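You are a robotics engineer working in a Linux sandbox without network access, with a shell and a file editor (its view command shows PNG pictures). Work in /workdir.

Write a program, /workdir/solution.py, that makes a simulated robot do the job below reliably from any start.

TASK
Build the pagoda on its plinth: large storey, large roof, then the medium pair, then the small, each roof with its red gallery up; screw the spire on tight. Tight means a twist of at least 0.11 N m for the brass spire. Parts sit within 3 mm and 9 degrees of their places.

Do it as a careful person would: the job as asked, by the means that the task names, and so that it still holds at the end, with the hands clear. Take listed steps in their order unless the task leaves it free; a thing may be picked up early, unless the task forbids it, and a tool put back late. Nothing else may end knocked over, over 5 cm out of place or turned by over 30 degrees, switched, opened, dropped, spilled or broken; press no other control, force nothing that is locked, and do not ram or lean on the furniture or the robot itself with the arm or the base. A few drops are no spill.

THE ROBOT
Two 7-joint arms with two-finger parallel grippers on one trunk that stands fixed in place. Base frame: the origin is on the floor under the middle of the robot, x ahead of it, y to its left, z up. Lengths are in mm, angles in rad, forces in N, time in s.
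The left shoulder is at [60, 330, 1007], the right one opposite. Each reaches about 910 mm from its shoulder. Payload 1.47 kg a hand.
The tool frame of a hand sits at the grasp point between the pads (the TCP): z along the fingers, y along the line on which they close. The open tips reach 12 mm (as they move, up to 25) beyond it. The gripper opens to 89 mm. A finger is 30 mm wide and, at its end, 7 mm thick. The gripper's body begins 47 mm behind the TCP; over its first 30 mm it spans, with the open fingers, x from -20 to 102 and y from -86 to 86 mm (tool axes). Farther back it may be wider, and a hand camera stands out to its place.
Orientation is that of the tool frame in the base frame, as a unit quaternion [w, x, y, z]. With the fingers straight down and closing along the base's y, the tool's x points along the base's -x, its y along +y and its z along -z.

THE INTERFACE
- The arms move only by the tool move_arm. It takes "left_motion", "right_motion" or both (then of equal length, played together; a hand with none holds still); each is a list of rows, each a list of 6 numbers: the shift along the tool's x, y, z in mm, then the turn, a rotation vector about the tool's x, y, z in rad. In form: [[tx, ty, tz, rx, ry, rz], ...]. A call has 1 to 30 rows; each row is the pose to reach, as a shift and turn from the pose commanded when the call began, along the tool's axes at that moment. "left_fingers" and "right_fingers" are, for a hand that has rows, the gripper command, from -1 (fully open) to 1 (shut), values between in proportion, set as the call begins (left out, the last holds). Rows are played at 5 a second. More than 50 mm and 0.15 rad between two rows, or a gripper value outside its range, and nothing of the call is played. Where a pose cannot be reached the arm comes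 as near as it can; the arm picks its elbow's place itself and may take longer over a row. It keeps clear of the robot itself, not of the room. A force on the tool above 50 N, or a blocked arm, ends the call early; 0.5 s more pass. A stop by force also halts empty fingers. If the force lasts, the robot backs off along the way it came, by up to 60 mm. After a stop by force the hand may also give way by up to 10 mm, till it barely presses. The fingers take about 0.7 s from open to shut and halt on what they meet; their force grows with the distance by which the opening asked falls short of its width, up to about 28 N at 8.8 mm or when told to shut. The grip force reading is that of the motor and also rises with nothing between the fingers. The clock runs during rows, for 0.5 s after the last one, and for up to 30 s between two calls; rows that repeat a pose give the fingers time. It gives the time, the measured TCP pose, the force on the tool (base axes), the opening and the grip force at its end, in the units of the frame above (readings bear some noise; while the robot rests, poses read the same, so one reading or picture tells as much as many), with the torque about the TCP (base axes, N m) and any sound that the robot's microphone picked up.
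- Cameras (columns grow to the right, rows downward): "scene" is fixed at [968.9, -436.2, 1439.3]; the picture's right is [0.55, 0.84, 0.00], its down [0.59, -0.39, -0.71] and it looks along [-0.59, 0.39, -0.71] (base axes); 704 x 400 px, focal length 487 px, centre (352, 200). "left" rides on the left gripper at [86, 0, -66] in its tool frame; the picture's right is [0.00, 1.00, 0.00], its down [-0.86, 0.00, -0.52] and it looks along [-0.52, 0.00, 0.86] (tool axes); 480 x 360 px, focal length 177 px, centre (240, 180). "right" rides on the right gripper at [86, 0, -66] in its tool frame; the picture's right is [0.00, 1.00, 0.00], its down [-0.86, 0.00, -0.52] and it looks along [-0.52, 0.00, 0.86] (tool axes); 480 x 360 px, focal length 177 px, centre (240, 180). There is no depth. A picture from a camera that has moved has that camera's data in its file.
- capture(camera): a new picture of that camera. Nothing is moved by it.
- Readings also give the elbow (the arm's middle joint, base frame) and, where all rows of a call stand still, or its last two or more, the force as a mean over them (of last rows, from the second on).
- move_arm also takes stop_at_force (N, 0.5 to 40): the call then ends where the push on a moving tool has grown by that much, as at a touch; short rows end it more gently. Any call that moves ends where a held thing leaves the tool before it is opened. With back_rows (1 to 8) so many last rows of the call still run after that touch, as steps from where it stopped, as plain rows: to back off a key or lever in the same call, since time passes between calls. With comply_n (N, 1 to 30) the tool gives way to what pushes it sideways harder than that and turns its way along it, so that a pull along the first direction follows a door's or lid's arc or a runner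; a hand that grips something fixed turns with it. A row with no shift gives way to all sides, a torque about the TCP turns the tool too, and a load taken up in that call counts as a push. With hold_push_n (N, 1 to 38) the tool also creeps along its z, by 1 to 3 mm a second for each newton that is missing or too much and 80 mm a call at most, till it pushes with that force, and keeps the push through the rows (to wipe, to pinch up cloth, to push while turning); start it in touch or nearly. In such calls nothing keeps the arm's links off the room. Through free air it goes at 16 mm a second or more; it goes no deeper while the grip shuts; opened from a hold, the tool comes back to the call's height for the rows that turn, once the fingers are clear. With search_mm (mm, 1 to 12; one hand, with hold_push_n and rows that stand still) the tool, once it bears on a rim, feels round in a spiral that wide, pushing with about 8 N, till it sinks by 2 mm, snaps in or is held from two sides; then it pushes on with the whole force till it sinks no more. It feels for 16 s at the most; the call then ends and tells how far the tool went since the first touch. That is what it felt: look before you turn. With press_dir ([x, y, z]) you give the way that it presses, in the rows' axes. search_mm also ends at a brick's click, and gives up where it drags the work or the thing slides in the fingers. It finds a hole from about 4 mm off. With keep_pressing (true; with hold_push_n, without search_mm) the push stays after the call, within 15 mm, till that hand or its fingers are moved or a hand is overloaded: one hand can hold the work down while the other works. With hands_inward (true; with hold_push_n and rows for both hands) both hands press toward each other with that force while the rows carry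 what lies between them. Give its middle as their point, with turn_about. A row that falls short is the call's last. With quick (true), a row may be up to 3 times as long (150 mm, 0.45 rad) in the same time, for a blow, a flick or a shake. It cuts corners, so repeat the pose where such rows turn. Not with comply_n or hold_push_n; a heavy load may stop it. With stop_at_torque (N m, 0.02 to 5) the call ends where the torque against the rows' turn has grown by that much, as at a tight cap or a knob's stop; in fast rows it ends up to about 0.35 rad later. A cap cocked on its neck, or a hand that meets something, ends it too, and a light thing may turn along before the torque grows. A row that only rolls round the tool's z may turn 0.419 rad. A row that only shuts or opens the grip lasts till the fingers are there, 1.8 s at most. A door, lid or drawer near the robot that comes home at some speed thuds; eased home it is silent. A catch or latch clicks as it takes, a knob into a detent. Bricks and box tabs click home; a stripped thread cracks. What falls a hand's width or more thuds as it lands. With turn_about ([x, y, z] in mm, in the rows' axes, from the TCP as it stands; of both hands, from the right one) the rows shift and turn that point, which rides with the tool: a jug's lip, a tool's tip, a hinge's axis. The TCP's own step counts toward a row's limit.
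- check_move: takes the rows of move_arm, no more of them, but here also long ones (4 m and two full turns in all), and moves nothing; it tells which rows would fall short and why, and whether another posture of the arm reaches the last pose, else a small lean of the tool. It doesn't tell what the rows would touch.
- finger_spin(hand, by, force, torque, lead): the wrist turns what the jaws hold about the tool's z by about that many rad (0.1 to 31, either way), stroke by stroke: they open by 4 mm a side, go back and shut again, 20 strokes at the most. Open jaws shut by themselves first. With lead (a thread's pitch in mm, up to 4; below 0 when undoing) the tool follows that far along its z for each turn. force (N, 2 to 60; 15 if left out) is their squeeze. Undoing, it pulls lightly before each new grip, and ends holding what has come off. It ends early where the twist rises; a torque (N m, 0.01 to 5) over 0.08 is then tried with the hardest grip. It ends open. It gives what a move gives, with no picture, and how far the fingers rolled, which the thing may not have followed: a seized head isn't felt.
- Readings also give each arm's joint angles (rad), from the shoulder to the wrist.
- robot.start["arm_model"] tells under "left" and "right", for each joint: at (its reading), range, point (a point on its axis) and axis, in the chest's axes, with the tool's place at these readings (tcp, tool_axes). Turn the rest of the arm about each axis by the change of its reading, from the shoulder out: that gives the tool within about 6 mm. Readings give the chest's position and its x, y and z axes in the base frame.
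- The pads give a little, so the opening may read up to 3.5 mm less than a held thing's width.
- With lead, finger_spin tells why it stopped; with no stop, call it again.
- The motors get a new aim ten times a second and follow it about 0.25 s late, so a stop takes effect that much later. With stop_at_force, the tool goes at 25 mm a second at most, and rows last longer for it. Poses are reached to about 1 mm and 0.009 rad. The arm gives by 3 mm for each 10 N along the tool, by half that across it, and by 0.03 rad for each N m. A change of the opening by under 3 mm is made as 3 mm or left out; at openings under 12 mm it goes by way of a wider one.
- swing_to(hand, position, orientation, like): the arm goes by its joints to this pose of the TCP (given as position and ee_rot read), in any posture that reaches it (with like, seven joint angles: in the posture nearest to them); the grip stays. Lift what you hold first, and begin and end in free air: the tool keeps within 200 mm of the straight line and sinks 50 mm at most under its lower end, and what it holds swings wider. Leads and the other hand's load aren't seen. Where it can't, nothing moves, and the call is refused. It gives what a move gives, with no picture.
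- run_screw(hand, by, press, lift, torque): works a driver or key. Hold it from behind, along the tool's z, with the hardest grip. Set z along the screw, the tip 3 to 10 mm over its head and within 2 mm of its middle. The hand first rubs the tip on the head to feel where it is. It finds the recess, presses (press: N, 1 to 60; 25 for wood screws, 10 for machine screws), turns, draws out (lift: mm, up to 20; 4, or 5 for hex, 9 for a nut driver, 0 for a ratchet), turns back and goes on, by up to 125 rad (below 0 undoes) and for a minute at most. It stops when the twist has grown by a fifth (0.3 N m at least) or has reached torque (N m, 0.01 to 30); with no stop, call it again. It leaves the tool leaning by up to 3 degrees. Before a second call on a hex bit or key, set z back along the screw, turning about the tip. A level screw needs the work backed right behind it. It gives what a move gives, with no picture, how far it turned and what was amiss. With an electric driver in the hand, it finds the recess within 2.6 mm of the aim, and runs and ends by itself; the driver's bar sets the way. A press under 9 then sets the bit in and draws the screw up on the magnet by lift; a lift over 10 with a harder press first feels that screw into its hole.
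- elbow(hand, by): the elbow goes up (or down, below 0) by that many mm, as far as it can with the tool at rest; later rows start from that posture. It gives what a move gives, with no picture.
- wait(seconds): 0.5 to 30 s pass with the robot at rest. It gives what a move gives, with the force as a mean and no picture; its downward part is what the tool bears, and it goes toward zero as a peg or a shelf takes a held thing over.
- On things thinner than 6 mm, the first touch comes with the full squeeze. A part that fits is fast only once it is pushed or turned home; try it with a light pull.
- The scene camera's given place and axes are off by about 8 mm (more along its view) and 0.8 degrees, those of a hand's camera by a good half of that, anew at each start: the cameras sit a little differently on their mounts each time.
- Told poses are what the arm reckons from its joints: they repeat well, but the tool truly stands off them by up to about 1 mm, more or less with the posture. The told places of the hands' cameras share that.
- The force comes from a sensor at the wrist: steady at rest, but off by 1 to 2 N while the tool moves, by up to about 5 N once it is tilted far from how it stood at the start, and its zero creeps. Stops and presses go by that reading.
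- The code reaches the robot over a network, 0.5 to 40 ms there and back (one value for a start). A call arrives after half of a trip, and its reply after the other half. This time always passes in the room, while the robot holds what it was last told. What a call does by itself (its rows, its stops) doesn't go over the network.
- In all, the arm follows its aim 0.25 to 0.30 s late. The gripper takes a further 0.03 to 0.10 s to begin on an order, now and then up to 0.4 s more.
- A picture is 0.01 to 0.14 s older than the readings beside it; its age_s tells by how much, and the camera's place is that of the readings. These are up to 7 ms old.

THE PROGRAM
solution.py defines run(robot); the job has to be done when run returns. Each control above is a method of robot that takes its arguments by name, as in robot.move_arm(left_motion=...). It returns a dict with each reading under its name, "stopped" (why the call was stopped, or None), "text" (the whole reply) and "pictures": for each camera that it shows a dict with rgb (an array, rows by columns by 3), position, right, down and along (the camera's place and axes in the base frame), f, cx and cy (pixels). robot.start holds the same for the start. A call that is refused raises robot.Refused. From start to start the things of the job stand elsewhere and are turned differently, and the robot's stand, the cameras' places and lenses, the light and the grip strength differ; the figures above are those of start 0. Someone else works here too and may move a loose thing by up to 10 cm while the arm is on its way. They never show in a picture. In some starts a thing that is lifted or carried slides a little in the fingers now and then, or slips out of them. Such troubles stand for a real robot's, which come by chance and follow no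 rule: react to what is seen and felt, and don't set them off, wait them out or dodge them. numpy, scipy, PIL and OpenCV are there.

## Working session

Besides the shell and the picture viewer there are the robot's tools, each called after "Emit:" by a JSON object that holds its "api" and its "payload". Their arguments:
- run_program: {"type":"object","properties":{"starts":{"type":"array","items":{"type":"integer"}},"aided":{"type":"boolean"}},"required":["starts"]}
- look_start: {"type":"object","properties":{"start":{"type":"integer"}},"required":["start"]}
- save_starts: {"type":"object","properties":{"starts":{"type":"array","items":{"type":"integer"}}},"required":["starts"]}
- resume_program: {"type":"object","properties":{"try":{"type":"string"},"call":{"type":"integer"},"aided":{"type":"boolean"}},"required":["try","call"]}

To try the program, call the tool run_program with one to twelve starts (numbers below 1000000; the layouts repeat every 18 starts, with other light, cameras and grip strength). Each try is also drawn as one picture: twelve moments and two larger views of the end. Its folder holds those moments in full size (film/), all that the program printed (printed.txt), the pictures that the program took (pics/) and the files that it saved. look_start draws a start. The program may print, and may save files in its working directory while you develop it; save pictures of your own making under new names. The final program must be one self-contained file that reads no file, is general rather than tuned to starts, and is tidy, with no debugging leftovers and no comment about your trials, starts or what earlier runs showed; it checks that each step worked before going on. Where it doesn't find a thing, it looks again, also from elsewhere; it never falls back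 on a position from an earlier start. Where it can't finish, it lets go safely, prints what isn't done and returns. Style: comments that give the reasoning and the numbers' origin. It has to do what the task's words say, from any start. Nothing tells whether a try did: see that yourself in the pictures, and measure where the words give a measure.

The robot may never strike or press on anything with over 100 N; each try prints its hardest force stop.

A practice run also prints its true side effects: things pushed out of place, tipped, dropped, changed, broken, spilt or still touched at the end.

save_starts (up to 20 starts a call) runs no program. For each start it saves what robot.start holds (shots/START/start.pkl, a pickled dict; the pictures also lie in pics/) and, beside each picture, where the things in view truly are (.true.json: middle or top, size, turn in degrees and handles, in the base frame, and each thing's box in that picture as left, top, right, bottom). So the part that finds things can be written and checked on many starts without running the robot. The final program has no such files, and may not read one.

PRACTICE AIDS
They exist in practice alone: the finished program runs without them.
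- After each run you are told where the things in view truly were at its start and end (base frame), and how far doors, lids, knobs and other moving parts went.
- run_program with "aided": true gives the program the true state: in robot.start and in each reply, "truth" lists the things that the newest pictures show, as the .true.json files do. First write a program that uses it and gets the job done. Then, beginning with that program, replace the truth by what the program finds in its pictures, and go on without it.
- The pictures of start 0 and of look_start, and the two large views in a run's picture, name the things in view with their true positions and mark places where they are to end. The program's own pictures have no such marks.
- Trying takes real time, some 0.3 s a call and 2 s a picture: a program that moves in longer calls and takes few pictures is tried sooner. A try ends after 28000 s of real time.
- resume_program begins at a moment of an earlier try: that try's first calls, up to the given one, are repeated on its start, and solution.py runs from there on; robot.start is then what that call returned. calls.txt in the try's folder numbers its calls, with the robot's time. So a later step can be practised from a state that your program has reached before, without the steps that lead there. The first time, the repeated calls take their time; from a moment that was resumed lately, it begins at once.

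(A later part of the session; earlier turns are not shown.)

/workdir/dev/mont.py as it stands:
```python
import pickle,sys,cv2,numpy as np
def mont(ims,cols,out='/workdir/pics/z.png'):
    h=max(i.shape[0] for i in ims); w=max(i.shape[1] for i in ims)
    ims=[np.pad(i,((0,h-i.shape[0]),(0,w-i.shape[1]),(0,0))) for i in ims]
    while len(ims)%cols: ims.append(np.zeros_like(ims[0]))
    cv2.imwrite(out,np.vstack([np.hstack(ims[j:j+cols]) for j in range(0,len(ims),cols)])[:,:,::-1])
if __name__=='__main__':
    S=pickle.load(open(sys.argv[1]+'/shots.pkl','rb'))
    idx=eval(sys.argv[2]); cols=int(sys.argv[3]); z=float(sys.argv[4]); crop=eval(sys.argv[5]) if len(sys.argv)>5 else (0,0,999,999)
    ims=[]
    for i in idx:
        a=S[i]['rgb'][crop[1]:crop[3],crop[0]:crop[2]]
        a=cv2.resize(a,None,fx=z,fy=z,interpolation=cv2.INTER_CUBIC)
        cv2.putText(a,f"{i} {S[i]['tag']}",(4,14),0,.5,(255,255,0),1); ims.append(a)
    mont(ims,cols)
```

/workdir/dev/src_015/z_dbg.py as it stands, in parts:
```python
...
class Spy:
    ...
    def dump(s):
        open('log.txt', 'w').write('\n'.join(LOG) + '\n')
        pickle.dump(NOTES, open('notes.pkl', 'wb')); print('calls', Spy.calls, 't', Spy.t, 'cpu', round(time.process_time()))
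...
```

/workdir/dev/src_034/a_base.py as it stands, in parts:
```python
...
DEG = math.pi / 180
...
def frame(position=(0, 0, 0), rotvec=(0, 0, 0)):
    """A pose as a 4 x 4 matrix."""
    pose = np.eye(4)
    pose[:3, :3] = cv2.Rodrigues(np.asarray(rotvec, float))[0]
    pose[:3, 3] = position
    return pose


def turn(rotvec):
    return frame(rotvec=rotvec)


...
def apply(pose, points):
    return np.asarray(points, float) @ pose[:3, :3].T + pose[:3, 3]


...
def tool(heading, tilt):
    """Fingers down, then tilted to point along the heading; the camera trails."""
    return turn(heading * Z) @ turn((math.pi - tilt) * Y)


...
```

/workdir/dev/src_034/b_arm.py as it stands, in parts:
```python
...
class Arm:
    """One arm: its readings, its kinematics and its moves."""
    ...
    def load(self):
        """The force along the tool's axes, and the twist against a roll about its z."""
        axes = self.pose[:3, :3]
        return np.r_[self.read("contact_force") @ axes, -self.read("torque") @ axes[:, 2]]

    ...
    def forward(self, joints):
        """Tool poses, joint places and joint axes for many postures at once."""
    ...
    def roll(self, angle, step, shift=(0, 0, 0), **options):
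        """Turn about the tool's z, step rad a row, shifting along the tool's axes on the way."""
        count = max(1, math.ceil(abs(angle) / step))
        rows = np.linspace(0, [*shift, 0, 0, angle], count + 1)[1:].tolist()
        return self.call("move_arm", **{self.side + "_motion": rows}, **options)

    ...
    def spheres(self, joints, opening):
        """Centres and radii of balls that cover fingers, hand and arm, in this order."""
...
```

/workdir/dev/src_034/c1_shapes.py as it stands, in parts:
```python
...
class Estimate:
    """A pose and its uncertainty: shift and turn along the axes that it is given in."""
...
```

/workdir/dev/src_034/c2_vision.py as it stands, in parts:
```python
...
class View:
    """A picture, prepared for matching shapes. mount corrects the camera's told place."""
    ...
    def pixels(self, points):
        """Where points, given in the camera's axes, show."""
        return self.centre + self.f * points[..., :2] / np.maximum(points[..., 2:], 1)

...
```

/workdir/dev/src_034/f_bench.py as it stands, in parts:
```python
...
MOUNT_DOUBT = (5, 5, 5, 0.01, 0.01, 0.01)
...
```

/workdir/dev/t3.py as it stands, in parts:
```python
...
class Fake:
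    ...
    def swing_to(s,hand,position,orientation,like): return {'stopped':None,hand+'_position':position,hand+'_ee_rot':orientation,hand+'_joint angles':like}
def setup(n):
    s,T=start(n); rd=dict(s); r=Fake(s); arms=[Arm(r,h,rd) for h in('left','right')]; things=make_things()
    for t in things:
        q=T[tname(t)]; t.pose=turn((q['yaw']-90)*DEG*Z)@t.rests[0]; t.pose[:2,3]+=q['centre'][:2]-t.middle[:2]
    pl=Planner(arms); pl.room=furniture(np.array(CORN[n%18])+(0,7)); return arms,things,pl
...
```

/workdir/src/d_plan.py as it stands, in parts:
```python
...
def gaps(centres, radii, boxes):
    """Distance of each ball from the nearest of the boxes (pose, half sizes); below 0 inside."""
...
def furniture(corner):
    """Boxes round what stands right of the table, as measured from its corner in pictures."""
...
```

```bash
cd /workdir && cat dev/t3.py dev/t10.py dev/data.py dev/sub.py dev/resume.py && ls runs | tail -30
```

```text
import sys; sys.path.insert(0,'/workdir/dev')
import data; from data import *
CORN=[(426,-380),(480,-335),(428,-385),(378,-285),(478,-285),(378,-185),(278,-335),(378,-335),(378,-285),(478,-335),(328,-335),(478,-235),(378,-185),(478,-235),(428,-185),(378,-235),(378,-185),(378,-235)]
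class Fake:
    class Refused(Exception): pass
    def __init__(s,st): s.start=st
    def swing_to(s,hand,position,orientation,like): return {'stopped':None,hand+'_position':position,hand+'_ee_rot':orientation,hand+'_joint angles':like}
def setup(n):
    s,T=start(n); rd=dict(s); r=Fake(s); arms=[Arm(r,h,rd) for h in('left','right')]; things=make_things()
    for t in things:
        q=T[tname(t)]; t.pose=turn((q['yaw']-90)*DEG*Z)@t.rests[0]; t.pose[:2,3]+=q['centre'][:2]-t.middle[:2]
    pl=Planner(arms); pl.room=furniture(np.array(CORN[n%18])+(0,7)); return arms,things,pl
if __name__=='__main__':
  last=[]
  data.log=lambda *a: last.append(a)
  for n in eval(sys.argv[1]):
    arms,(B,*parts),pl=setup(n); out=[]; t0=time.time(); import types; bn=types.SimpleNamespace(pagoda=B,corner=np.array(CORN[n%18]))
    pl.park(arms[1]); out.append('park %d %.1f'%(last[-1][2]//6*20,last[-1][3]))
    for i,p in enumerate(parts):
        pl.loose=[q.bounds for q in parts[i+1:]]; pl.pagoda=[(B.pose,[5,5,185])]+[(B.pose,[q.width/2,q.width/2,22+sum(k.height for k in parts[:j])-(12 if q.grip<q.width and j else 0)]) for j,q in enumerate([B]+parts[:i])]
        W=list(ways_to_post(p,bn))
        try:
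            arm,c=pl.begin([w[2] for w in W],np.array([w[1] for w in W]),p.grip+SPARE,9); out.append('%s%s %3.0f %.1f'%(arm.side[0].upper(),'H' if c%6==5 else ' ',min(W[c][2][5][:2,3]-bn.corner),last[-1][3]))
        except NoWay: out.append('NONE   ')
        if i<6: B.height+=p.height
    p.pose=B.pose@frame(178*Z); pl.pagoda.append(p.bounds); W=list(ways_to_spire(p,bn))
    try:
        arm,c=pl.begin([w[2] for w in W],[w[1] for w in W],LOOSE_GRIP,1); out.append('%s%-2d %.1f'%(arm.side[0].upper(),c,last[-1][3]))
    except NoWay: out.append('NONE   ')
    print('%2d'%n,' | '.join(out),'%.0fs'%(time.time()-t0),flush=True)
"""random fallen poses: which can be delivered directly / flipped?"""
import sys; sys.path.insert(0,'/workdir/dev')
import data; from data import *
from t3 import *
import types
data.log=lambda *a: None
rng=np.random.default_rng(int(sys.argv[2]))
for n in eval(sys.argv[1]):
    arms,(B,*parts),pl=setup(n); out=[]; bn=types.SimpleNamespace(pagoda=B,corner=np.array(CORN[n])); pl.park(arms[1])
    for i,p in enumerate(parts[:6]):
        bn.things=[B]+parts[i:]
        pl.loose=[q.bounds for q in parts[i+1:]]; pl.pagoda=[(B.pose,[5,5,185])]+[(B.pose,[q.width/2,q.width/2,22+sum(k.height for k in parts[:j])-(12 if q.grip<q.width and j else 0)]) for j,q in enumerate([B]+parts[:i])]
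        while 1:
            xy=B.middle[:2]+(20,rng.choice([-130,130]))+rng.normal(0,70,2)
            if all(norm(xy-q.middle[:2])>.6*(q.width+p.width) for q in [B]+parts[i+1:]) and min(xy-bn.corner)>10: break
        p.pose=frame([*xy,0],rng.uniform(0,6.3)*Z)@p.rests[1]
        def go(W,op,pf=99):
            if not W: return None
            try: return pl.begin([w[2] for w in W],np.array([w[1] for w in W]),op,pf)
            except NoWay: return None
        def direct(): return ('flip' if go(list(ways_to_flip(p,bn)),FULL_OPENING) else None) if p.kind=='roof' else 'post' if go(list(ways_to_post(p,bn)),p.grip+SPARE,9) else None
        r=direct()
        if not r and p.width<88:
            P=table_grid([bn.corner+p.width/2+10,bn.corner+(260-p.width/2,800)],0).reshape(-1,3)[:,:2]
            for q in [B]+parts[i+1:]: P=P[norm(P-q.middle[:2])>.7*(p.width+q.width)+35]
            S=[]
            while len(S)<3: S.append(P[norm(P-(B.middle[0]-120,B.middle[1]/2)).argmin()].tolist()); P=P[norm(P-S[-1])>70]
            W=list(ways_to_spots(p,bn,S)); o=go(W,min(88.7,p.width+SPARE))
            if o: p.pose=W[o[1]][2][-1]@np.linalg.inv(W[o[1]][0]); r='r+'+(direct() or 'NONE')
        r='%6s'%(r or 'NONE')
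        out.append('%s %3.0f,%4.0f'%(r,*xy)); B.height+=p.height
    print('%2d'%n,' | '.join(out),flush=True)
import pickle,json,numpy as np
def start(n):
    s=pickle.load(open(f'/workdir/shots/{n}/start.pkl','rb'))
    T={t['name']:t for c in('scene','left','right') for t in (lambda j:j if isinstance(j,list) else j['things'])(json.load(open(f'/workdir/shots/{n}/pics/000_{c}.true.json')))}
    return s,T
import glob,time,cv2,sys
from mont import mont
np.set_printoptions(precision=2,suppress=True,linewidth=200)
for _f in sorted(glob.glob('/workdir/src/*.py')): exec(compile(open(_f).read(),_f,'exec'))
def tname(t): return {'plinth':'pagoda plinth','spire':'brass spire'}.get(t.name) or t.name.replace(' ',' pagoda ')
def draw(view,sights,z=3,crop=None):
    im=cv2.resize(view.rgb.astype(np.uint8),None,fx=z,fy=z,interpolation=cv2.INTER_CUBIC); al=[]
    for s in sights:
        px=s.project(s.pose[None],s.edges)[0][0]; al.append(px)
        for u in px: cv2.circle(im,tuple(np.round((u+.5)*z-.5).astype(int).tolist()),1,(0,255,0),-1)
        if len(px): cv2.putText(im,'%s %.2f'%(s.thing.name[:9],s.quality),tuple((px.min(0)*z).astype(int).tolist()),0,.5,(0,255,255),1)
    if crop:
        c=np.concatenate(al+[view.centre[None]*1.0] if not sum(map(len,al)) else al); c=((c.min(0)+c.max(0))/2*z).astype(int); c=np.clip(c-crop//2,0,np.array(im.shape[1::-1])-crop); im=im[c[1]:c[1]+crop,c[0]:c[0]+crop]
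    return im
class FA:
    def __init__(s,st,h):
        q=st[h+'_ee_rot']; s.pose=frame(st[h+'_position'],Rotation.from_quat(q[1:]+q[:1]).as_rotvec()); s.opening=st[h+'_width']
def mkview(S,mounts): return View(S,mounts[S['cam']],FA(S['st'],S['cam']) if S['cam']!='scene' else None)
def place(t,T):
    q=T[tname(t)]; t.pose=turn((q['yaw']-90)*DEG*Z)@t.rests[0]; t.pose[:2,3]+=q['centre'][:2]-t.middle[:2]; t.set(t.pose,(5,5,.7,.004,.004,.1)); t.holder=None
def review(n,mount=None):
    r=n['view']; t=r['told']
    v=View(dict(rgb=r['rgb'],f=r['f'],cx=r['centre'][0]+.5,cy=r['centre'][1]+.5,position=t[:3,3],right=t[:3,0],down=t[:3,1],along=t[:3,2]),mount or Estimate(n['mount'],MOUNT_DOUBT))
    v.hand,v.cover=r['hand'],r['cover']; return v
_W={}
def world(n):
    h=n['height']
    if h not in _W:
        th=make_things()
        for t in th[1:7]:
            if th[0].height<h: th[0].shape.add(t.shape,th[0].height); th[0].height+=t.height
        _W[h]=th
    import copy
    D={t.name:copy.copy(t) for t in _W[h]}; o=[]
    for name,p,held in n['others']: D[name].pose=p; D[name].holder=held or None; o.append(D[name])
    return D[n['name']],o
def resight(n,mount=None,refine=True):
    v=review(n,mount); t,o=world(n); t.set(n['prior'],IN_HAND if n['held'] else ON_TABLE)
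    g=Sighting(v,t,n['pose'],(3,3,3,.02,.02,.05),o); g.quality=n['quality']
    return g.refine() if refine else g
def sub(p,*pairs):
    p='/workdir/src/'+p; s=open(p).read()
    for a,b in pairs:
        assert s.count(a)==1,(s.count(a),a)
        s=s.replace(a,b)
    open(p,'w').write(s)
def cut(p,a,b,new):
    p='/workdir/src/'+p; s=open(p).read(); i=s.index(a); j=s.index(b,i+1) if b else len(s)
    open(p,'w').write(s[:i]+new+s[j:])
"""python3 dev/resume.py RUN:CALL ... -> debug solution.py that continues from these states"""
import sys,pickle,base64,os
os.system('/workdir/build.sh')
S=[]
for a in sys.argv[1:]:
    r,c=a.split(':'); st=pickle.load(open(f'/workdir/runs/{r}/states.pkl','rb')); c=max(st) if c=='last' else int(c); S.append(st[c]); print(r,c)
s=open('/workdir/solution.py').read().replace('RESUME = None','RESUME = %r'%base64.b64encode(pickle.dumps(S)).decode())
open('/workdir/solution.py','w').write(s)
030_start65
030_start67
030_start69
030_start71
031_start69
032_start69
033_start5
033_start61
033_start64
033_start65
033_start67
033_start69
034_start42
034_start5
034_start61
034_start64
034_start67
034_start69
035_start74
035_start78
035_start79
035_start80
035_start81
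035_start83
035_start84
035_start86
035_start87
035_start88
035_start89
035_start96
```

```bash
cd /workdir && sed -n 1,60p runs/035_start78/log.txt | cut -c1-260; sed -n 28,45p runs/035_start78/calls.txt | cut -c1-300; ls runs/035_start78 runs/035_start78/film
```

```text
  3    0 corner [ 279. -339.]
  3    0   find plinth [0.88 0.08](array([463., -63.]), np.float64(1.0)) large storey [1.23 0.39](array([ 419., -160.]), np.float64(1.0)) large roof [1.31 0.28](array([458.,  92.]), np.float64(1.0)) medium storey [1.27 0.64](array([341., 140.]), np.float64(1.0
  3    0   edge right [0.97 1.77 0.34 0.65 1.02 0.   1.23 1.81 0.39]
  4   11   plan right 5 2.44 [ 0.49 -0.79 -0.09  2.37 -0.06  1.56 -2.02] 0.0
  5   13   plan left 25 0.38 [ 1.06  0.16 -0.32  1.68  0.05  1.31  0.56] 0.0
 14   25   calib 25 mount [ 4.7   3.26  9.05 -2.75 -0.36  1.46] [0.28 0.28 0.29] res [0.2  0.45 0.79]
 14   25   calib 23 mount [ 4.84  3.3   9.27 -2.53 -0.91  1.62] [0.22 0.24 0.18] res [0.2  0.34 0.54]
 14   25 corner [ 282. -330.]
 14   25   plan left 5 0.13 [ 0.19 -0.97 -0.5   2.34 -0.41  1.69  2.63] 0.0
 17   33   plan right 35 0.27 [ 0.45 -0.09  0.12  1.95  0.01  1.27 -0.83] 0.0
 26   43   calib 23 mount [ 4.73  4.16 -3.45  6.54  0.43 12.41] [0.31 0.32 0.26] res [0.23 0.34 0.43]
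 26   43   calib 23 mount [ 4.75  4.2  -3.43  6.69  0.47 12.31] [0.26 0.29 0.2 ] res [0.23 0.34 0.42]
 26   43 corner [ 279. -327.]
 26   43 large storey
 26   43   state 26
 26   43   plan right 54 1.77 [0.21 0.27 0.13 1.59 0.15 1.83 0.34] 0.0
 30   55   saw large storey [0.86] res [0.15] moved [1.7 0.3 0.3] [ 0.   0.1 -0. ]
 32   56   saw large storey [0.85] res [0.18] moved [ 0.  -0.   0.7] [ 0.   0.1 -0.2]
 34   60   grip 52.0 27.8
 36   63      > move_arm the right forearm leant on something, up to 54 N | hardest press of base, trunk or arm so far: 54 N | stops so far: 1 | stopped in row 5 (right hand): the arm was blocked (forearm on something outside); the commanded pose is now the me
 36   63   give up 52.0 98 44
 37   64      > move_arm hardest press of base, trunk or arm so far: 54 N | stops so far: 1
 38   65      > move_arm hardest press of base, trunk or arm so far: 54 N | stops so far: 1
 39   69      > move_arm hardest press of base, trunk or arm so far: 54 N | stops so far: 1
 40   70      > move_arm hardest press of base, trunk or arm so far: 54 N | stops so far: 1
 41   71      > move_arm hardest press of base, trunk or arm so far: 54 N | stops so far: 1
 41   71 TROUBLE a move was stopped in row 5 (right hand): the arm was blocked (forearm on something outside); the commanded pose is now the measured one
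 42   72      > move_arm hardest press of base, trunk or arm so far: 54 N | stops so far: 1
 43   76      > move_arm hardest press of base, trunk or arm so far: 54 N | stops so far: 1
 43   76   plan right 15 0.33 [ 0.85  0.19 -0.28  1.63  0.05  1.33  2.31] 0.0
 44   78      > swing_to hardest press of base, trunk or arm so far: 54 N | stops so far: 1
 45   80      > swing_to hardest press of base, trunk or arm so far: 54 N | stops so far: 1
 46   81      > move_arm hardest press of base, trunk or arm so far: 54 N | stops so far: 1
 48   84      > move_arm hardest press of base, trunk or arm so far: 54 N | stops so far: 1
 50   86      > move_arm hardest press of base, trunk or arm so far: 54 N | stops so far: 1
 52   86   saw plinth [0.54 0.64 0.61 0.66] res [0.38 0.33 0.35 0.25] moved [ 0.3 -0.2  0.6] [-0.   0.2  0.1]
 52   86   on post? large storey 0.08/0.9 [-11.   9.  -3.] n 0.15/0.7 [ 1. -1. -7.] n 0.09/0.9 [ 0. -2.  1.] Y 0.17/1.0 [ 0. -2.  3.] Y
 52   86   find large storey [1.87 0.46](array([ 428., -152.]), np.float64(1.0)) large roof [1.85 0.15](array([467.,  97.]), np.float64(1.0)) medium storey [1.7  0.95](array([351., 145.]), np.float64(1.0)) medium roof [1.04 0.64](array([ 480., -259.]), np.floa
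 52   86   saw large storey [0.84 0.82 0.58 0.69] res [0.48 0.29 0.81 0.35] moved [2.4 0.1 0.6] [-1.8  0.7  0.1]
 52   86   fallen True [ 428. -152.  777.] [91. 92.  2.] [56.25 54.92 54.88 54.84 54.8  54.71 54.62 54.56 54.45 54.44 54.27 54.11 52.84 52.03 49.09 47.09]
 52   86   plan right 55 1.65 [ 0.7   0.3  -0.44  1.58  0.26  1.86  0.23] 0.0
 53  106      > swing_to hardest press of base, trunk or arm so far: 54 N | stops so far: 1
 54  107      > swing_to hardest press of base, trunk or arm so far: 54 N | stops so far: 1
 55  109      > move_arm hardest press of base, trunk or arm so far: 54 N | stops so far: 1
 56  109   saw large storey [0.86] res [0.16] moved [1.3 1.3 0.3] [ 0.  -0.  -1.3]
 57  110      > move_arm hardest press of base, trunk or arm so far: 54 N | stops so far: 1
 58  110   saw large storey [0.86] res [0.19] moved [-0.3  0.4  0.6] [-0.   0.  -0.1]
 59  112      > move_arm hardest press of base, trunk or arm so far: 54 N | stops so far: 1
 60  114      > move_arm hardest press of base, trunk or arm so far: 54 N | stops so far: 1
 60  114   grip 52.0 27.5
 61  115      > move_arm hardest press of base, trunk or arm so far: 54 N | stops so far: 1
 62  119      > move_arm hardest press of base, trunk or arm so far: 54 N | stops so far: 1
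 63  121      > move_arm hardest press of base, trunk or arm so far: 54 N | stops so far: 1
 65  122      > move_arm hardest press of base, trunk or arm so far: 54 N | stops so far: 1
 66  122   saw large storey [0.86] res [0.18] moved [ 2.9 -0.4  1.4] [-0.   2.5  0. ]
 66  122   SLID large storey [-0.85 -0.43 -3.07  0.06  2.23 -0.02]
 66  122   saw plinth [0.67 0.55] res [0.35 0.36] moved [-0.1 -0.6  0.9] [0.2 0.2 0.1]
 67  124      > move_arm hardest press of base, trunk or arm so far: 54 N | stops so far: 1
 68  125      > move_arm hardest press of base, trunk or arm so far: 54 N | stops so far: 1
 69  130      > move_arm hardest press of base, trunk or arm so far: 54 N | stops so far: 1
28 53.2 s swing_to
29 54.8 s move_arm
30 54.8 s capture
31 56.1 s move_arm
32 56.1 s capture
33 58.2 s move_arm
34 59.7 s move_arm
35 60.9 s move_arm
36 63.2 s move_arm
37 64.4 s move_arm
38 65.2 s move_arm
39 68.9 s move_arm
40 70.1 s move_arm
41 71.0 s move_arm
42 72.0 s move_arm
43 75.8 s move_arm
44 78.1 s swing_to
45 80.0 s swing_to
runs/035_start78:
calls.txt
film
film.png
log.txt
notes.pkl
pics
printed.txt
solution.py
states.pkl
swings.pkl

runs/035_start78/film:
00_0s.png
01_30s.png
02_63s.png
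03_106s.png
04_151s.png
05_204s.png
06_301s.png
07_393s.png
08_490s.png
09_558s.png
10_655s.png
11_711s.png
```

View /workdir/runs/035_start78/film/02_63s.png

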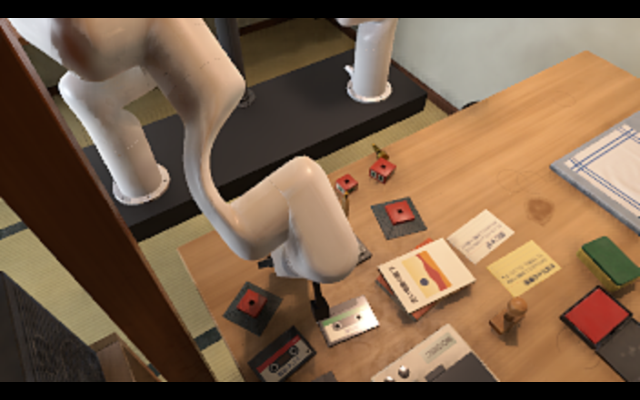

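```bash
cd /workdir && cat > solution.py <<'EOF'
import pickle
def run(robot):
    s = robot.start
    print({k: s[k] for k in s if k.startswith('right')})
    P = {c: robot.capture(camera=c)['pictures'][c] for c in ('scene', 'left', 'right')}
    pickle.dump(({k: s[k] for k in s if k != 'pictures'}, P), open('st.pkl', 'wb'))
EOF
```

```text
(no output)
```

Emit:
{"api": "resume_program", "payload": {"try": "035_start78", "call": 36}}

```text
start 78: the program ran to its end; ended at 63 s after 3 calls; force stops 0; side effects: pagoda storey large is still touched; picture: runs/036_start78/film.png
truly, at the start (base frame, mm): pagoda plinth middle [470.0, -55.0, 853.0], turned -90.0 degrees; large pagoda storey middle [428.0, -153.0, 776.0], turned 1.0 degrees; large pagoda roof middle [467.0, 96.0, 772.0], turned -106.0 degrees; medium pagoda storey middle [350.0, 144.0, 774.0], turned -72.0 degrees; medium pagoda roof middle [481.0, -259.0, 772.0], turned -61.0 degrees; small pagoda storey middle [340.0, 50.0, 772.0], turned -86.0 degrees; small pagoda roof middle [343.0, -83.0, 772.0], turned 7.0 degrees; brass spire middle [290.0, 179.0, 768.0], turned -106.0 degrees; new paperback middle [608.0, 42.0, 782.0], turned -97.0 degrees; paperback book middle [605.0, 40.0, 768.0], turned -84.0 degrees; recipe card middle [595.0, 210.0, 761.0], turned -86.0 degrees; cassette middle [590.0, -260.0, 764.0], turned -82.0 degrees; cassette middle [595.0, -130.0, 764.0], turned -100.0 degrees; recipe card middle [695.0, 225.0, 761.0], turned -93.0 degrees; rubber stamp middle [750.0, 110.0, 799.0], turned -90.0 degrees; right bench drawer middle [489.0, 35.0, 645.0], slid to 0.0 (shut 0.0, open 320.0)
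truly, at the end (base frame, mm): pagoda plinth middle [470.0, -55.0, 853.0], turned -90.0 degrees; large pagoda storey middle [456.0, -151.0, 821.0], turned -14.0 degrees; large pagoda roof middle [467.0, 96.0, 772.0], turned -106.0 degrees; medium pagoda storey middle [350.0, 144.0, 774.0], turned -72.0 degrees; medium pagoda roof middle [481.0, -259.0, 772.0], turned -61.0 degrees; small pagoda storey middle [340.0, 50.0, 772.0], turned -86.0 degrees; small pagoda roof middle [343.0, -83.0, 772.0], turned 7.0 degrees; brass spire middle [290.0, 179.0, 768.0], turned -106.0 degrees; cassette middle [595.0, -130.0, 764.0], turned -100.0 degrees; cassette middle [590.0, -260.0, 764.0], turned -82.0 degrees; cassette middle [680.0, -255.0, 764.0], turned -95.0 degrees; new paperback middle [608.0, 42.0, 782.0], turned -97.0 degrees; paperback book middle [605.0, 40.0, 768.0], turned -84.0 degrees; disc player skip key middle [725.0, -144.0, 801.0], slid to -0.0 (shut 0.0, open 2.0); disc player play key middle [725.0, -115.0, 801.0], slid to -0.0 (shut 0.0, open 2.0); right bench drawer middle [489.0, 35.0, 645.0], slid to 0.0 (shut 0.0, open 320.0)
truly, parts that move: right bench drawer slides from 0 (shut) to 320 (open) mm: 0 at the start, 0 to 0 on the way, 0 at the end; disc player play key slides from 0 (shut) to 2 (open) mm: -0 at the start, -0 to -0 on the way, -0 at the end; disc player skip key slides from 0 (shut) to 2 (open) mm: -0 at the start, -0 to -0 on the way, -0 at the end; disc player open catch slides from 0 (shut) to 6 (open) mm: -0 at the start, -0 to -0 on the way, -0 at the end
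{'right_position': [470.3, -154.8, 844.3], 'right_ee_rot': [-0.036, 0.952, -0.115, -0.28], 'right_contact_force': [0.1, 0.2, -0.8], 'right_torque': [-0.01, -0.01, 0.02], 'right_width': 52.0, 'right_grip_force': 28.2, 'right_joint angles': [0.295, 0.464, -0.035, 1.789, 0.284, 1.41, 0.379], 'right_elbow': [231.2, -279.8, 1246.0], "right joints allow a turn about the tool's z of": [2.793, -4.363]}
```

```bash
cd /workdir && cat > dev/t19.py <<'EOF'
import sys; sys.path.insert(0,'/workdir/dev')
import data; from data import *
from t3 import *
s,P=pickle.load(open('runs/036_start78/st.pkl','rb'))
arms,things,pl=setup(6); a=arms[1]; q=np.array(s['right_joint angles'])
pose,places,axes=a.forward(q[None]); print(pose[0,:3,3]); print(places[0]); print(axes[0])
c,r=a.spheres(q[None],52); room=furniture(np.array([279,-327]))
print(np.c_[c[0],r,gaps(c,r,room)[0]][20:])
ims=[]
for cam in ('scene','left'):
    p=P[cam]; v=View(p,Estimate(np.eye(4),MOUNT_DOUBT)); z=2
    im=cv2.resize(p['rgb'],None,fx=z,fy=z,interpolation=cv2.INTER_CUBIC); im=(255*(im/255.)**.7).astype(np.uint8)
    L=apply(np.linalg.inv(v.pose),c[0])
    for u,l,rr in zip(v.pixels(L),L,r):
        if l[2]>50: cv2.circle(im,tuple((u*z).astype(int).tolist()),int(z*v.f*rr/l[2]),(0,255,0),1)
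    pose,half=room[0]
    for sx in(-1,1):
        E=np.array([[pose[0,3]+sx*half[0],pose[1,3]+half[1],zz] for zz in range(0,1500,20)]); L=apply(np.linalg.inv(v.pose),E)
        for u,l in zip(v.pixels(L),L):
            if l[2]>20: cv2.circle(im,tuple((u*z).astype(int).tolist()),2,(0,255,255),-1)
    ims.append(im)
cv2.imwrite('pics/z.png',ims[0][...,::-1])
EOF
python3 dev/t19.py; ls runs/036_start78 runs/036_start78/film
```

```text
[ 470.04 -154.74  844.  ]
[[  60.   -329.9  1006.9 ]
 [  60.   -329.9  1006.9 ]
 [ 185.49 -291.79 1268.87]
 [ 230.94 -279.87 1245.39]
 [ 535.41 -200.2  1089.65]
 [ 535.41 -200.2  1089.65]
 [ 548.75 -174.3   969.95]]
[[ 0.    0.    1.  ]
 [-0.29  0.96  0.  ]
 [ 0.43  0.13  0.89]
 [-0.26  0.97 -0.02]
 [ 0.75  0.19 -0.63]
 [-0.08  0.98  0.2 ]
 [-0.53  0.13 -0.84]]
[[ 533.09 -170.45  944.89   50.    133.25]
 [ 556.73 -176.34  982.72   50.    136.52]
 [ 580.37 -182.23 1020.55   50.    147.31]
 [ 604.02 -188.12 1058.38   50.    164.49]
 [ 535.41 -200.2  1089.65   48.    162.64]
 [ 540.41 -260.71 1077.1    44.    117.68]
 [ 502.81 -270.35 1108.62   44.     89.32]
 [ 464.24 -268.28 1142.56   44.     78.75]
 [ 424.23 -248.64 1180.15   48.     92.36]
 [ 385.01 -238.77 1215.71   50.    100.23]
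 [ 347.41 -248.41 1247.23   52.     88.59]
 [ 309.81 -258.05 1278.75   55.     80.86]
 [ 230.94 -279.87 1245.39   85.     73.58]]
runs/036_start78:
calls.txt
film
film.png
pics
printed.txt
solution.py
st.pkl

runs/036_start78/film:
00_0s.png
01_11s.png
02_16s.png
03_22s.png
04_30s.png
05_36s.png
06_43s.png
07_51s.png
08_56s.png
09_63s.png
10_63s.png
11_63s.png
```

View /workdir/pics/z.png

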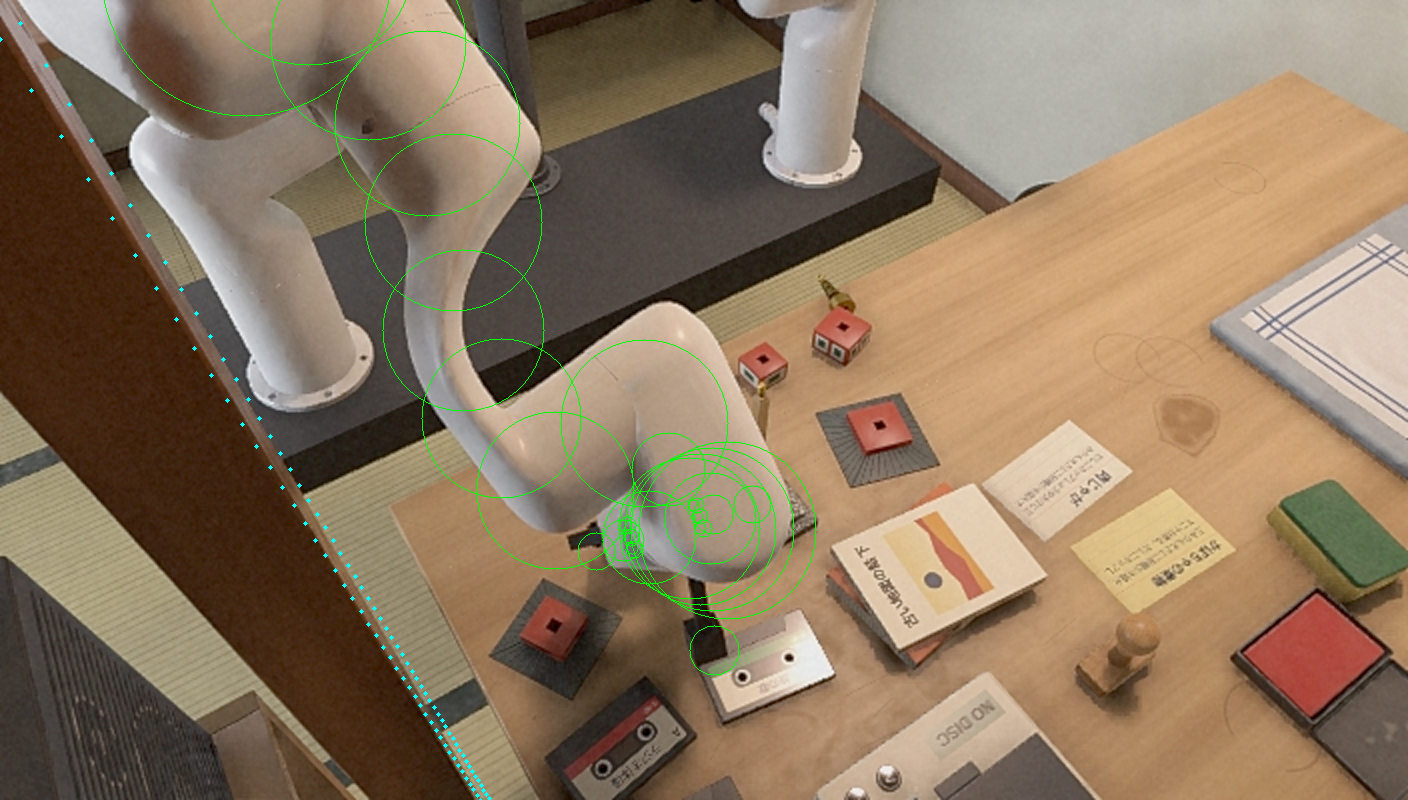

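View /workdir/runs/036_start78/film.png

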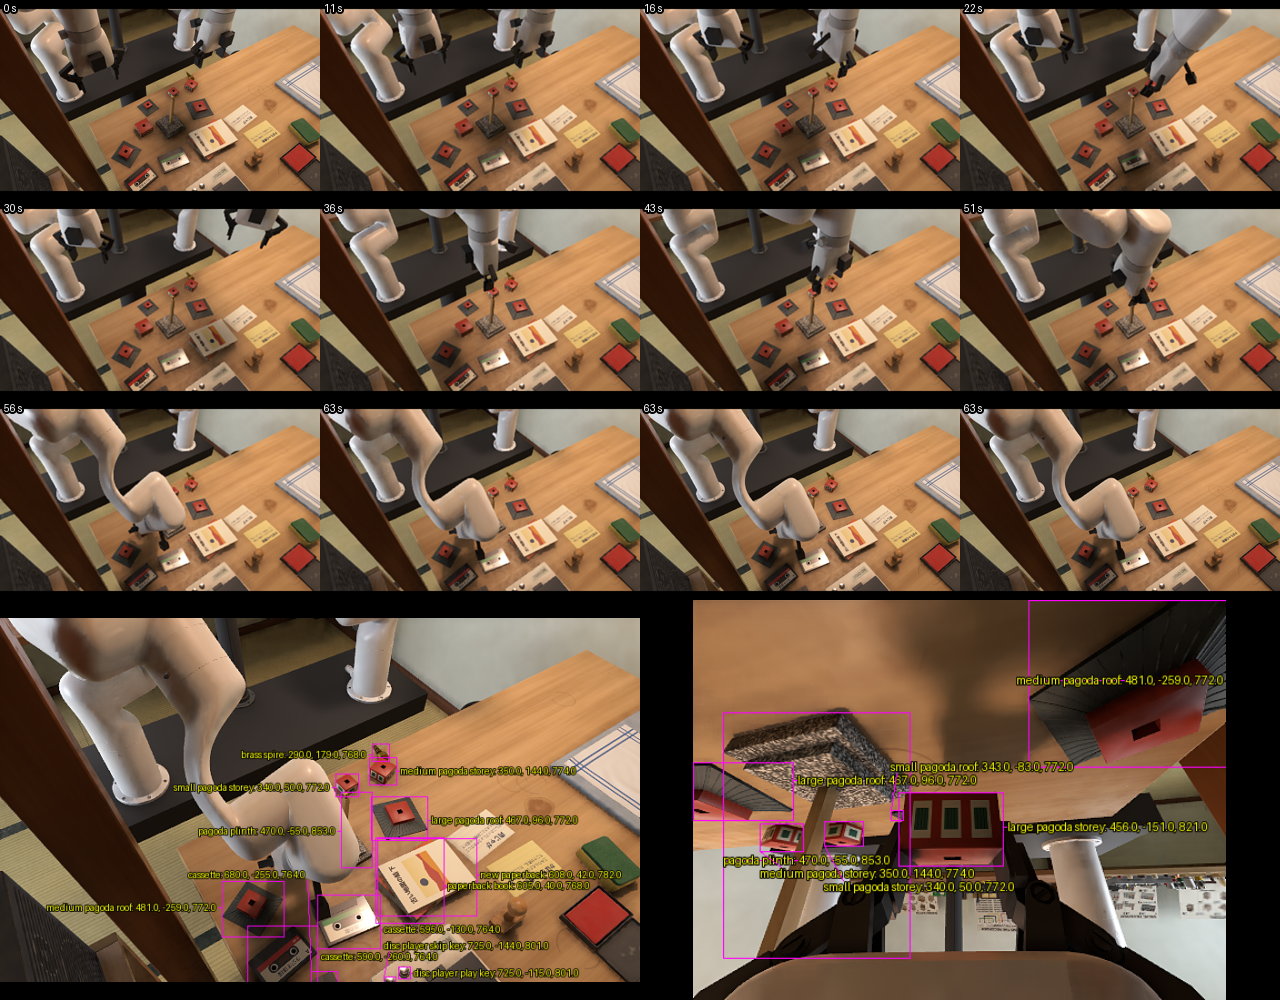

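```bash
cd /workdir && cat src/a_base.py src/b_arm.py > solution.py && cat >> solution.py <<'EOF'
import pickle
def run(robot):
    rd = dict(robot.start); rd.update(robot.wait(seconds=0.5)); out = []
    def shot():
        P = {c: robot.capture(camera=c)['pictures'][c] for c in ('left',)}
        out.append(({k: rd[k] for k in rd if k != 'pictures'}, P))
    for pos, h, t in (((350, 100, 1250), -90, 60), ((330, -100, 1420), -90, 80), ((300, -200, 1480), -90, 70), ((450,-120,1430), -120, 80), ((170,-150,1450), -60, 80)):
        p = frame(pos) @ tool(h * DEG, t * DEG) @ turn(math.pi * Z)
        q = np.roll(Rotation.from_matrix(p[:3, :3]).as_quat(), 1)
        try:
            rd.update(robot.swing_to(hand='left', position=list(pos), orientation=q.tolist())); shot(); print('ok', rd['stopped'])
        except robot.Refused as e: print(e)
    pickle.dump(out, open('st.pkl', 'wb'))
EOF
```

```text
(no output)
```

Emit:
{"api": "resume_program", "payload": {"try": "035_start78", "call": 36}}

```text
start 78: the program ran to its end; ended at 75 s after 10 calls; force stops 0; side effects: pagoda storey large is still touched; picture: runs/037_start78/film.png
truly, at the start (base frame, mm): pagoda plinth middle [470.0, -55.0, 853.0], turned -90.0 degrees; large pagoda storey middle [428.0, -153.0, 776.0], turned 1.0 degrees; large pagoda roof middle [467.0, 96.0, 772.0], turned -106.0 degrees; medium pagoda storey middle [350.0, 144.0, 774.0], turned -72.0 degrees; medium pagoda roof middle [481.0, -259.0, 772.0], turned -61.0 degrees; small pagoda storey middle [340.0, 50.0, 772.0], turned -86.0 degrees; small pagoda roof middle [343.0, -83.0, 772.0], turned 7.0 degrees; brass spire middle [290.0, 179.0, 768.0], turned -106.0 degrees; new paperback middle [608.0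, 42.0, 782.0], turned -97.0 degrees; paperback book middle [605.0, 40.0, 768.0], turned -84.0 degrees; recipe card middle [595.0, 210.0, 761.0], turned -86.0 degrees; cassette middle [590.0, -260.0, 764.0], turned -82.0 degrees; cassette middle [595.0, -130.0, 764.0], turned -100.0 degrees; recipe card middle [695.0, 225.0, 761.0], turned -93.0 degrees; rubber stamp middle [750.0, 110.0, 799.0], turned -90.0 degrees; right bench drawer middle [489.0, 35.0, 645.0], slid to 0.0 (shut 0.0, open 320.0)
truly, at the end (base frame, mm): pagoda plinth middle [470.0, -55.0, 853.0], turned -90.0 degrees; large pagoda storey middle [456.0, -151.0, 821.0], turned -14.0 degrees; large pagoda roof middle [467.0, 96.0, 772.0], turned -106.0 degrees; medium pagoda storey middle [350.0, 144.0, 774.0], turned -72.0 degrees; medium pagoda roof middle [481.0, -259.0, 772.0], turned -61.0 degrees; small pagoda storey middle [340.0, 50.0, 772.0], turned -86.0 degrees; small pagoda roof middle [343.0, -83.0, 772.0], turned 7.0 degrees; brass spire middle [290.0, 179.0, 768.0], turned -106.0 degrees; cassette middle [595.0, -130.0, 764.0], turned -100.0 degrees; cassette middle [590.0, -260.0, 764.0], turned -82.0 degrees; cassette middle [680.0, -255.0, 764.0], turned -95.0 degrees; new paperback middle [608.0, 42.0, 782.0], turned -97.0 degrees; paperback book middle [605.0, 40.0, 768.0], turned -84.0 degrees; disc player skip key middle [725.0, -144.0, 801.0], slid to -0.0 (shut 0.0, open 2.0); disc player play key middle [725.0, -115.0, 801.0], slid to -0.0 (shut 0.0, open 2.0); disc player middle [810.0, -80.0, 785.0], turned -90.0 degrees
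truly, parts that move: right bench drawer slides from 0 (shut) to 320 (open) mm: 0 at the start, 0 to 0 on the way, 0 at the end; disc player skip key slides from 0 (shut) to 2 (open) mm: -0 at the start, -0 to -0 on the way, -0 at the end; disc player play key slides from 0 (shut) to 2 (open) mm: -0 at the start, -0 to -0 on the way, -0 at the end; disc player open catch slides from 0 (shut) to 6 (open) mm: -0 at the start, -0 to -0 on the way, -0 at the end
ok None
ok None
ok None
it found no way there; nothing moved
ok None
```

```bash
cd /workdir && cat > dev/t19.py <<'EOF'
import sys; sys.path.insert(0,'/workdir/dev')
import data; from data import *
from t3 import *
O=pickle.load(open('runs/037_start78/st.pkl','rb'))
arms,things,pl=setup(6); a=arms[1]; q=np.array(O[0][0]['right_joint angles'])
c,r=a.spheres(q[None],52); room=furniture(np.array([279,-327]))
print(np.c_[c[0],r,gaps(c,r,room)[0]][24:])
ims=[]
for s,P in O:
    p=P['left']; v=View(p,Estimate(frame([4.8,3.3,9.3]),MOUNT_DOUBT)); z=2; print(p['position'])
    im=cv2.resize(p['rgb'],None,fx=z,fy=z,interpolation=cv2.INTER_CUBIC); im=(255*(im/255.)**.7).astype(np.uint8)
    L=apply(np.linalg.inv(v.pose),c[0])
    for u,l,rr in list(zip(v.pixels(L),L,r))[20:]:
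        if l[2]>50: cv2.circle(im,tuple((u*z).astype(int).tolist()),int(z*v.f*rr/l[2]),(0,255,0),1)
    pose,half=room[0]
    for sx in(-1,1):
        E=np.array([[pose[0,3]+sx*half[0],pose[1,3]+half[1],zz] for zz in range(0,1500,20)]); L=apply(np.linalg.inv(v.pose),E)
        for u,l in zip(v.pixels(L),L):
            if l[2]>20: cv2.circle(im,tuple((u*z).astype(int).tolist()),1,(0,255,255),-1)
    ims.append(im)
cv2.imwrite('pics/z.png',np.vstack([np.hstack(ims[:2]),np.hstack(ims[2:])])[...,::-1])
EOF
python3 dev/t19.py | tail -4
```

```text
[ 349.1  112.8 1359. ]
[ 329.1  -50.9 1517.9]
[ 299.6 -168.4 1584.4]
[ 144.9 -107.3 1547.5]
```

View /workdir/pics/z.png

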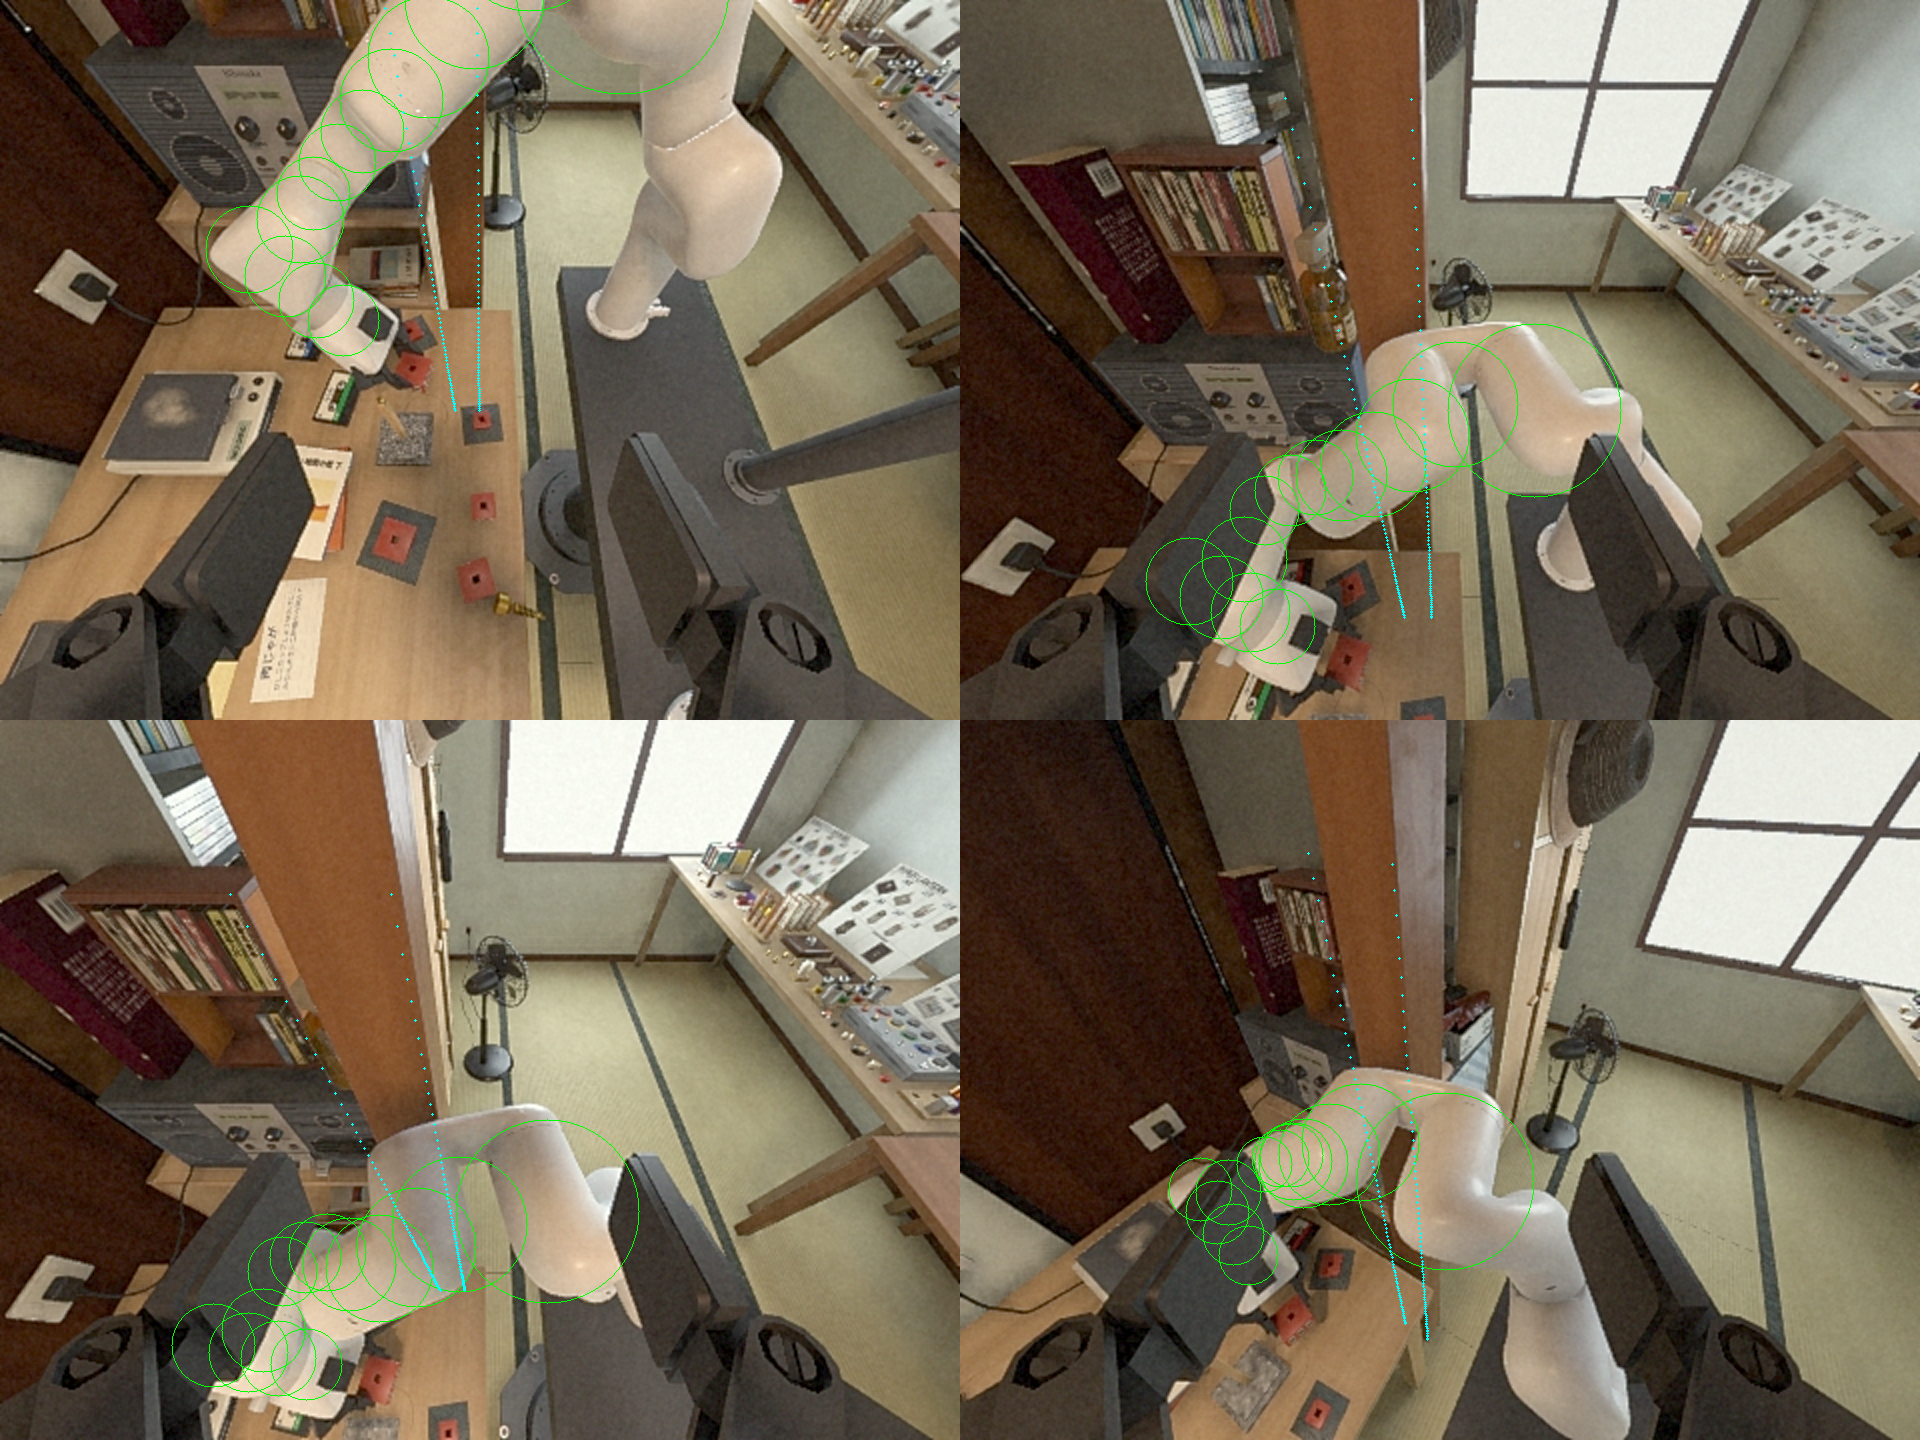

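```bash
cd /workdir && cat src/a_base.py src/b_arm.py > solution.py && cat >> solution.py <<'EOF'
import pickle
def run(robot):
    rd = dict(robot.start); out = []
    L = Arm(robot, 'left', rd)
    def shot(*cams):
        P = {c: robot.capture(camera=c)['pictures'][c] for c in cams}
        out.append(({k: rd[k] for k in rd if k != 'pictures'}, P))
    def sw(hand, p):
        q = np.roll(Rotation.from_matrix(p[:3, :3]).as_quat(), 1)
        rd.update(robot.swing_to(hand=hand, position=p[:3, 3].tolist(), orientation=q.tolist())); print('ok', rd['stopped'])
    sw('left', frame((520, 260, 860)) @ tool(math.pi, 20 * DEG)); shot('scene')
    for pos, h, t in (((330, -130, 1250), 90, 80), ((330, 100, 1420), 90, 80), ((300, 200, 1480), 90, 70)):
        try:
            sw('right', frame(pos) @ tool(h * DEG, t * DEG) @ turn(math.pi * Z)); shot('right')
        except robot.Refused as e: print(e)
    pickle.dump(out, open('st.pkl', 'wb'))
EOF
```

```text
(no output)
```

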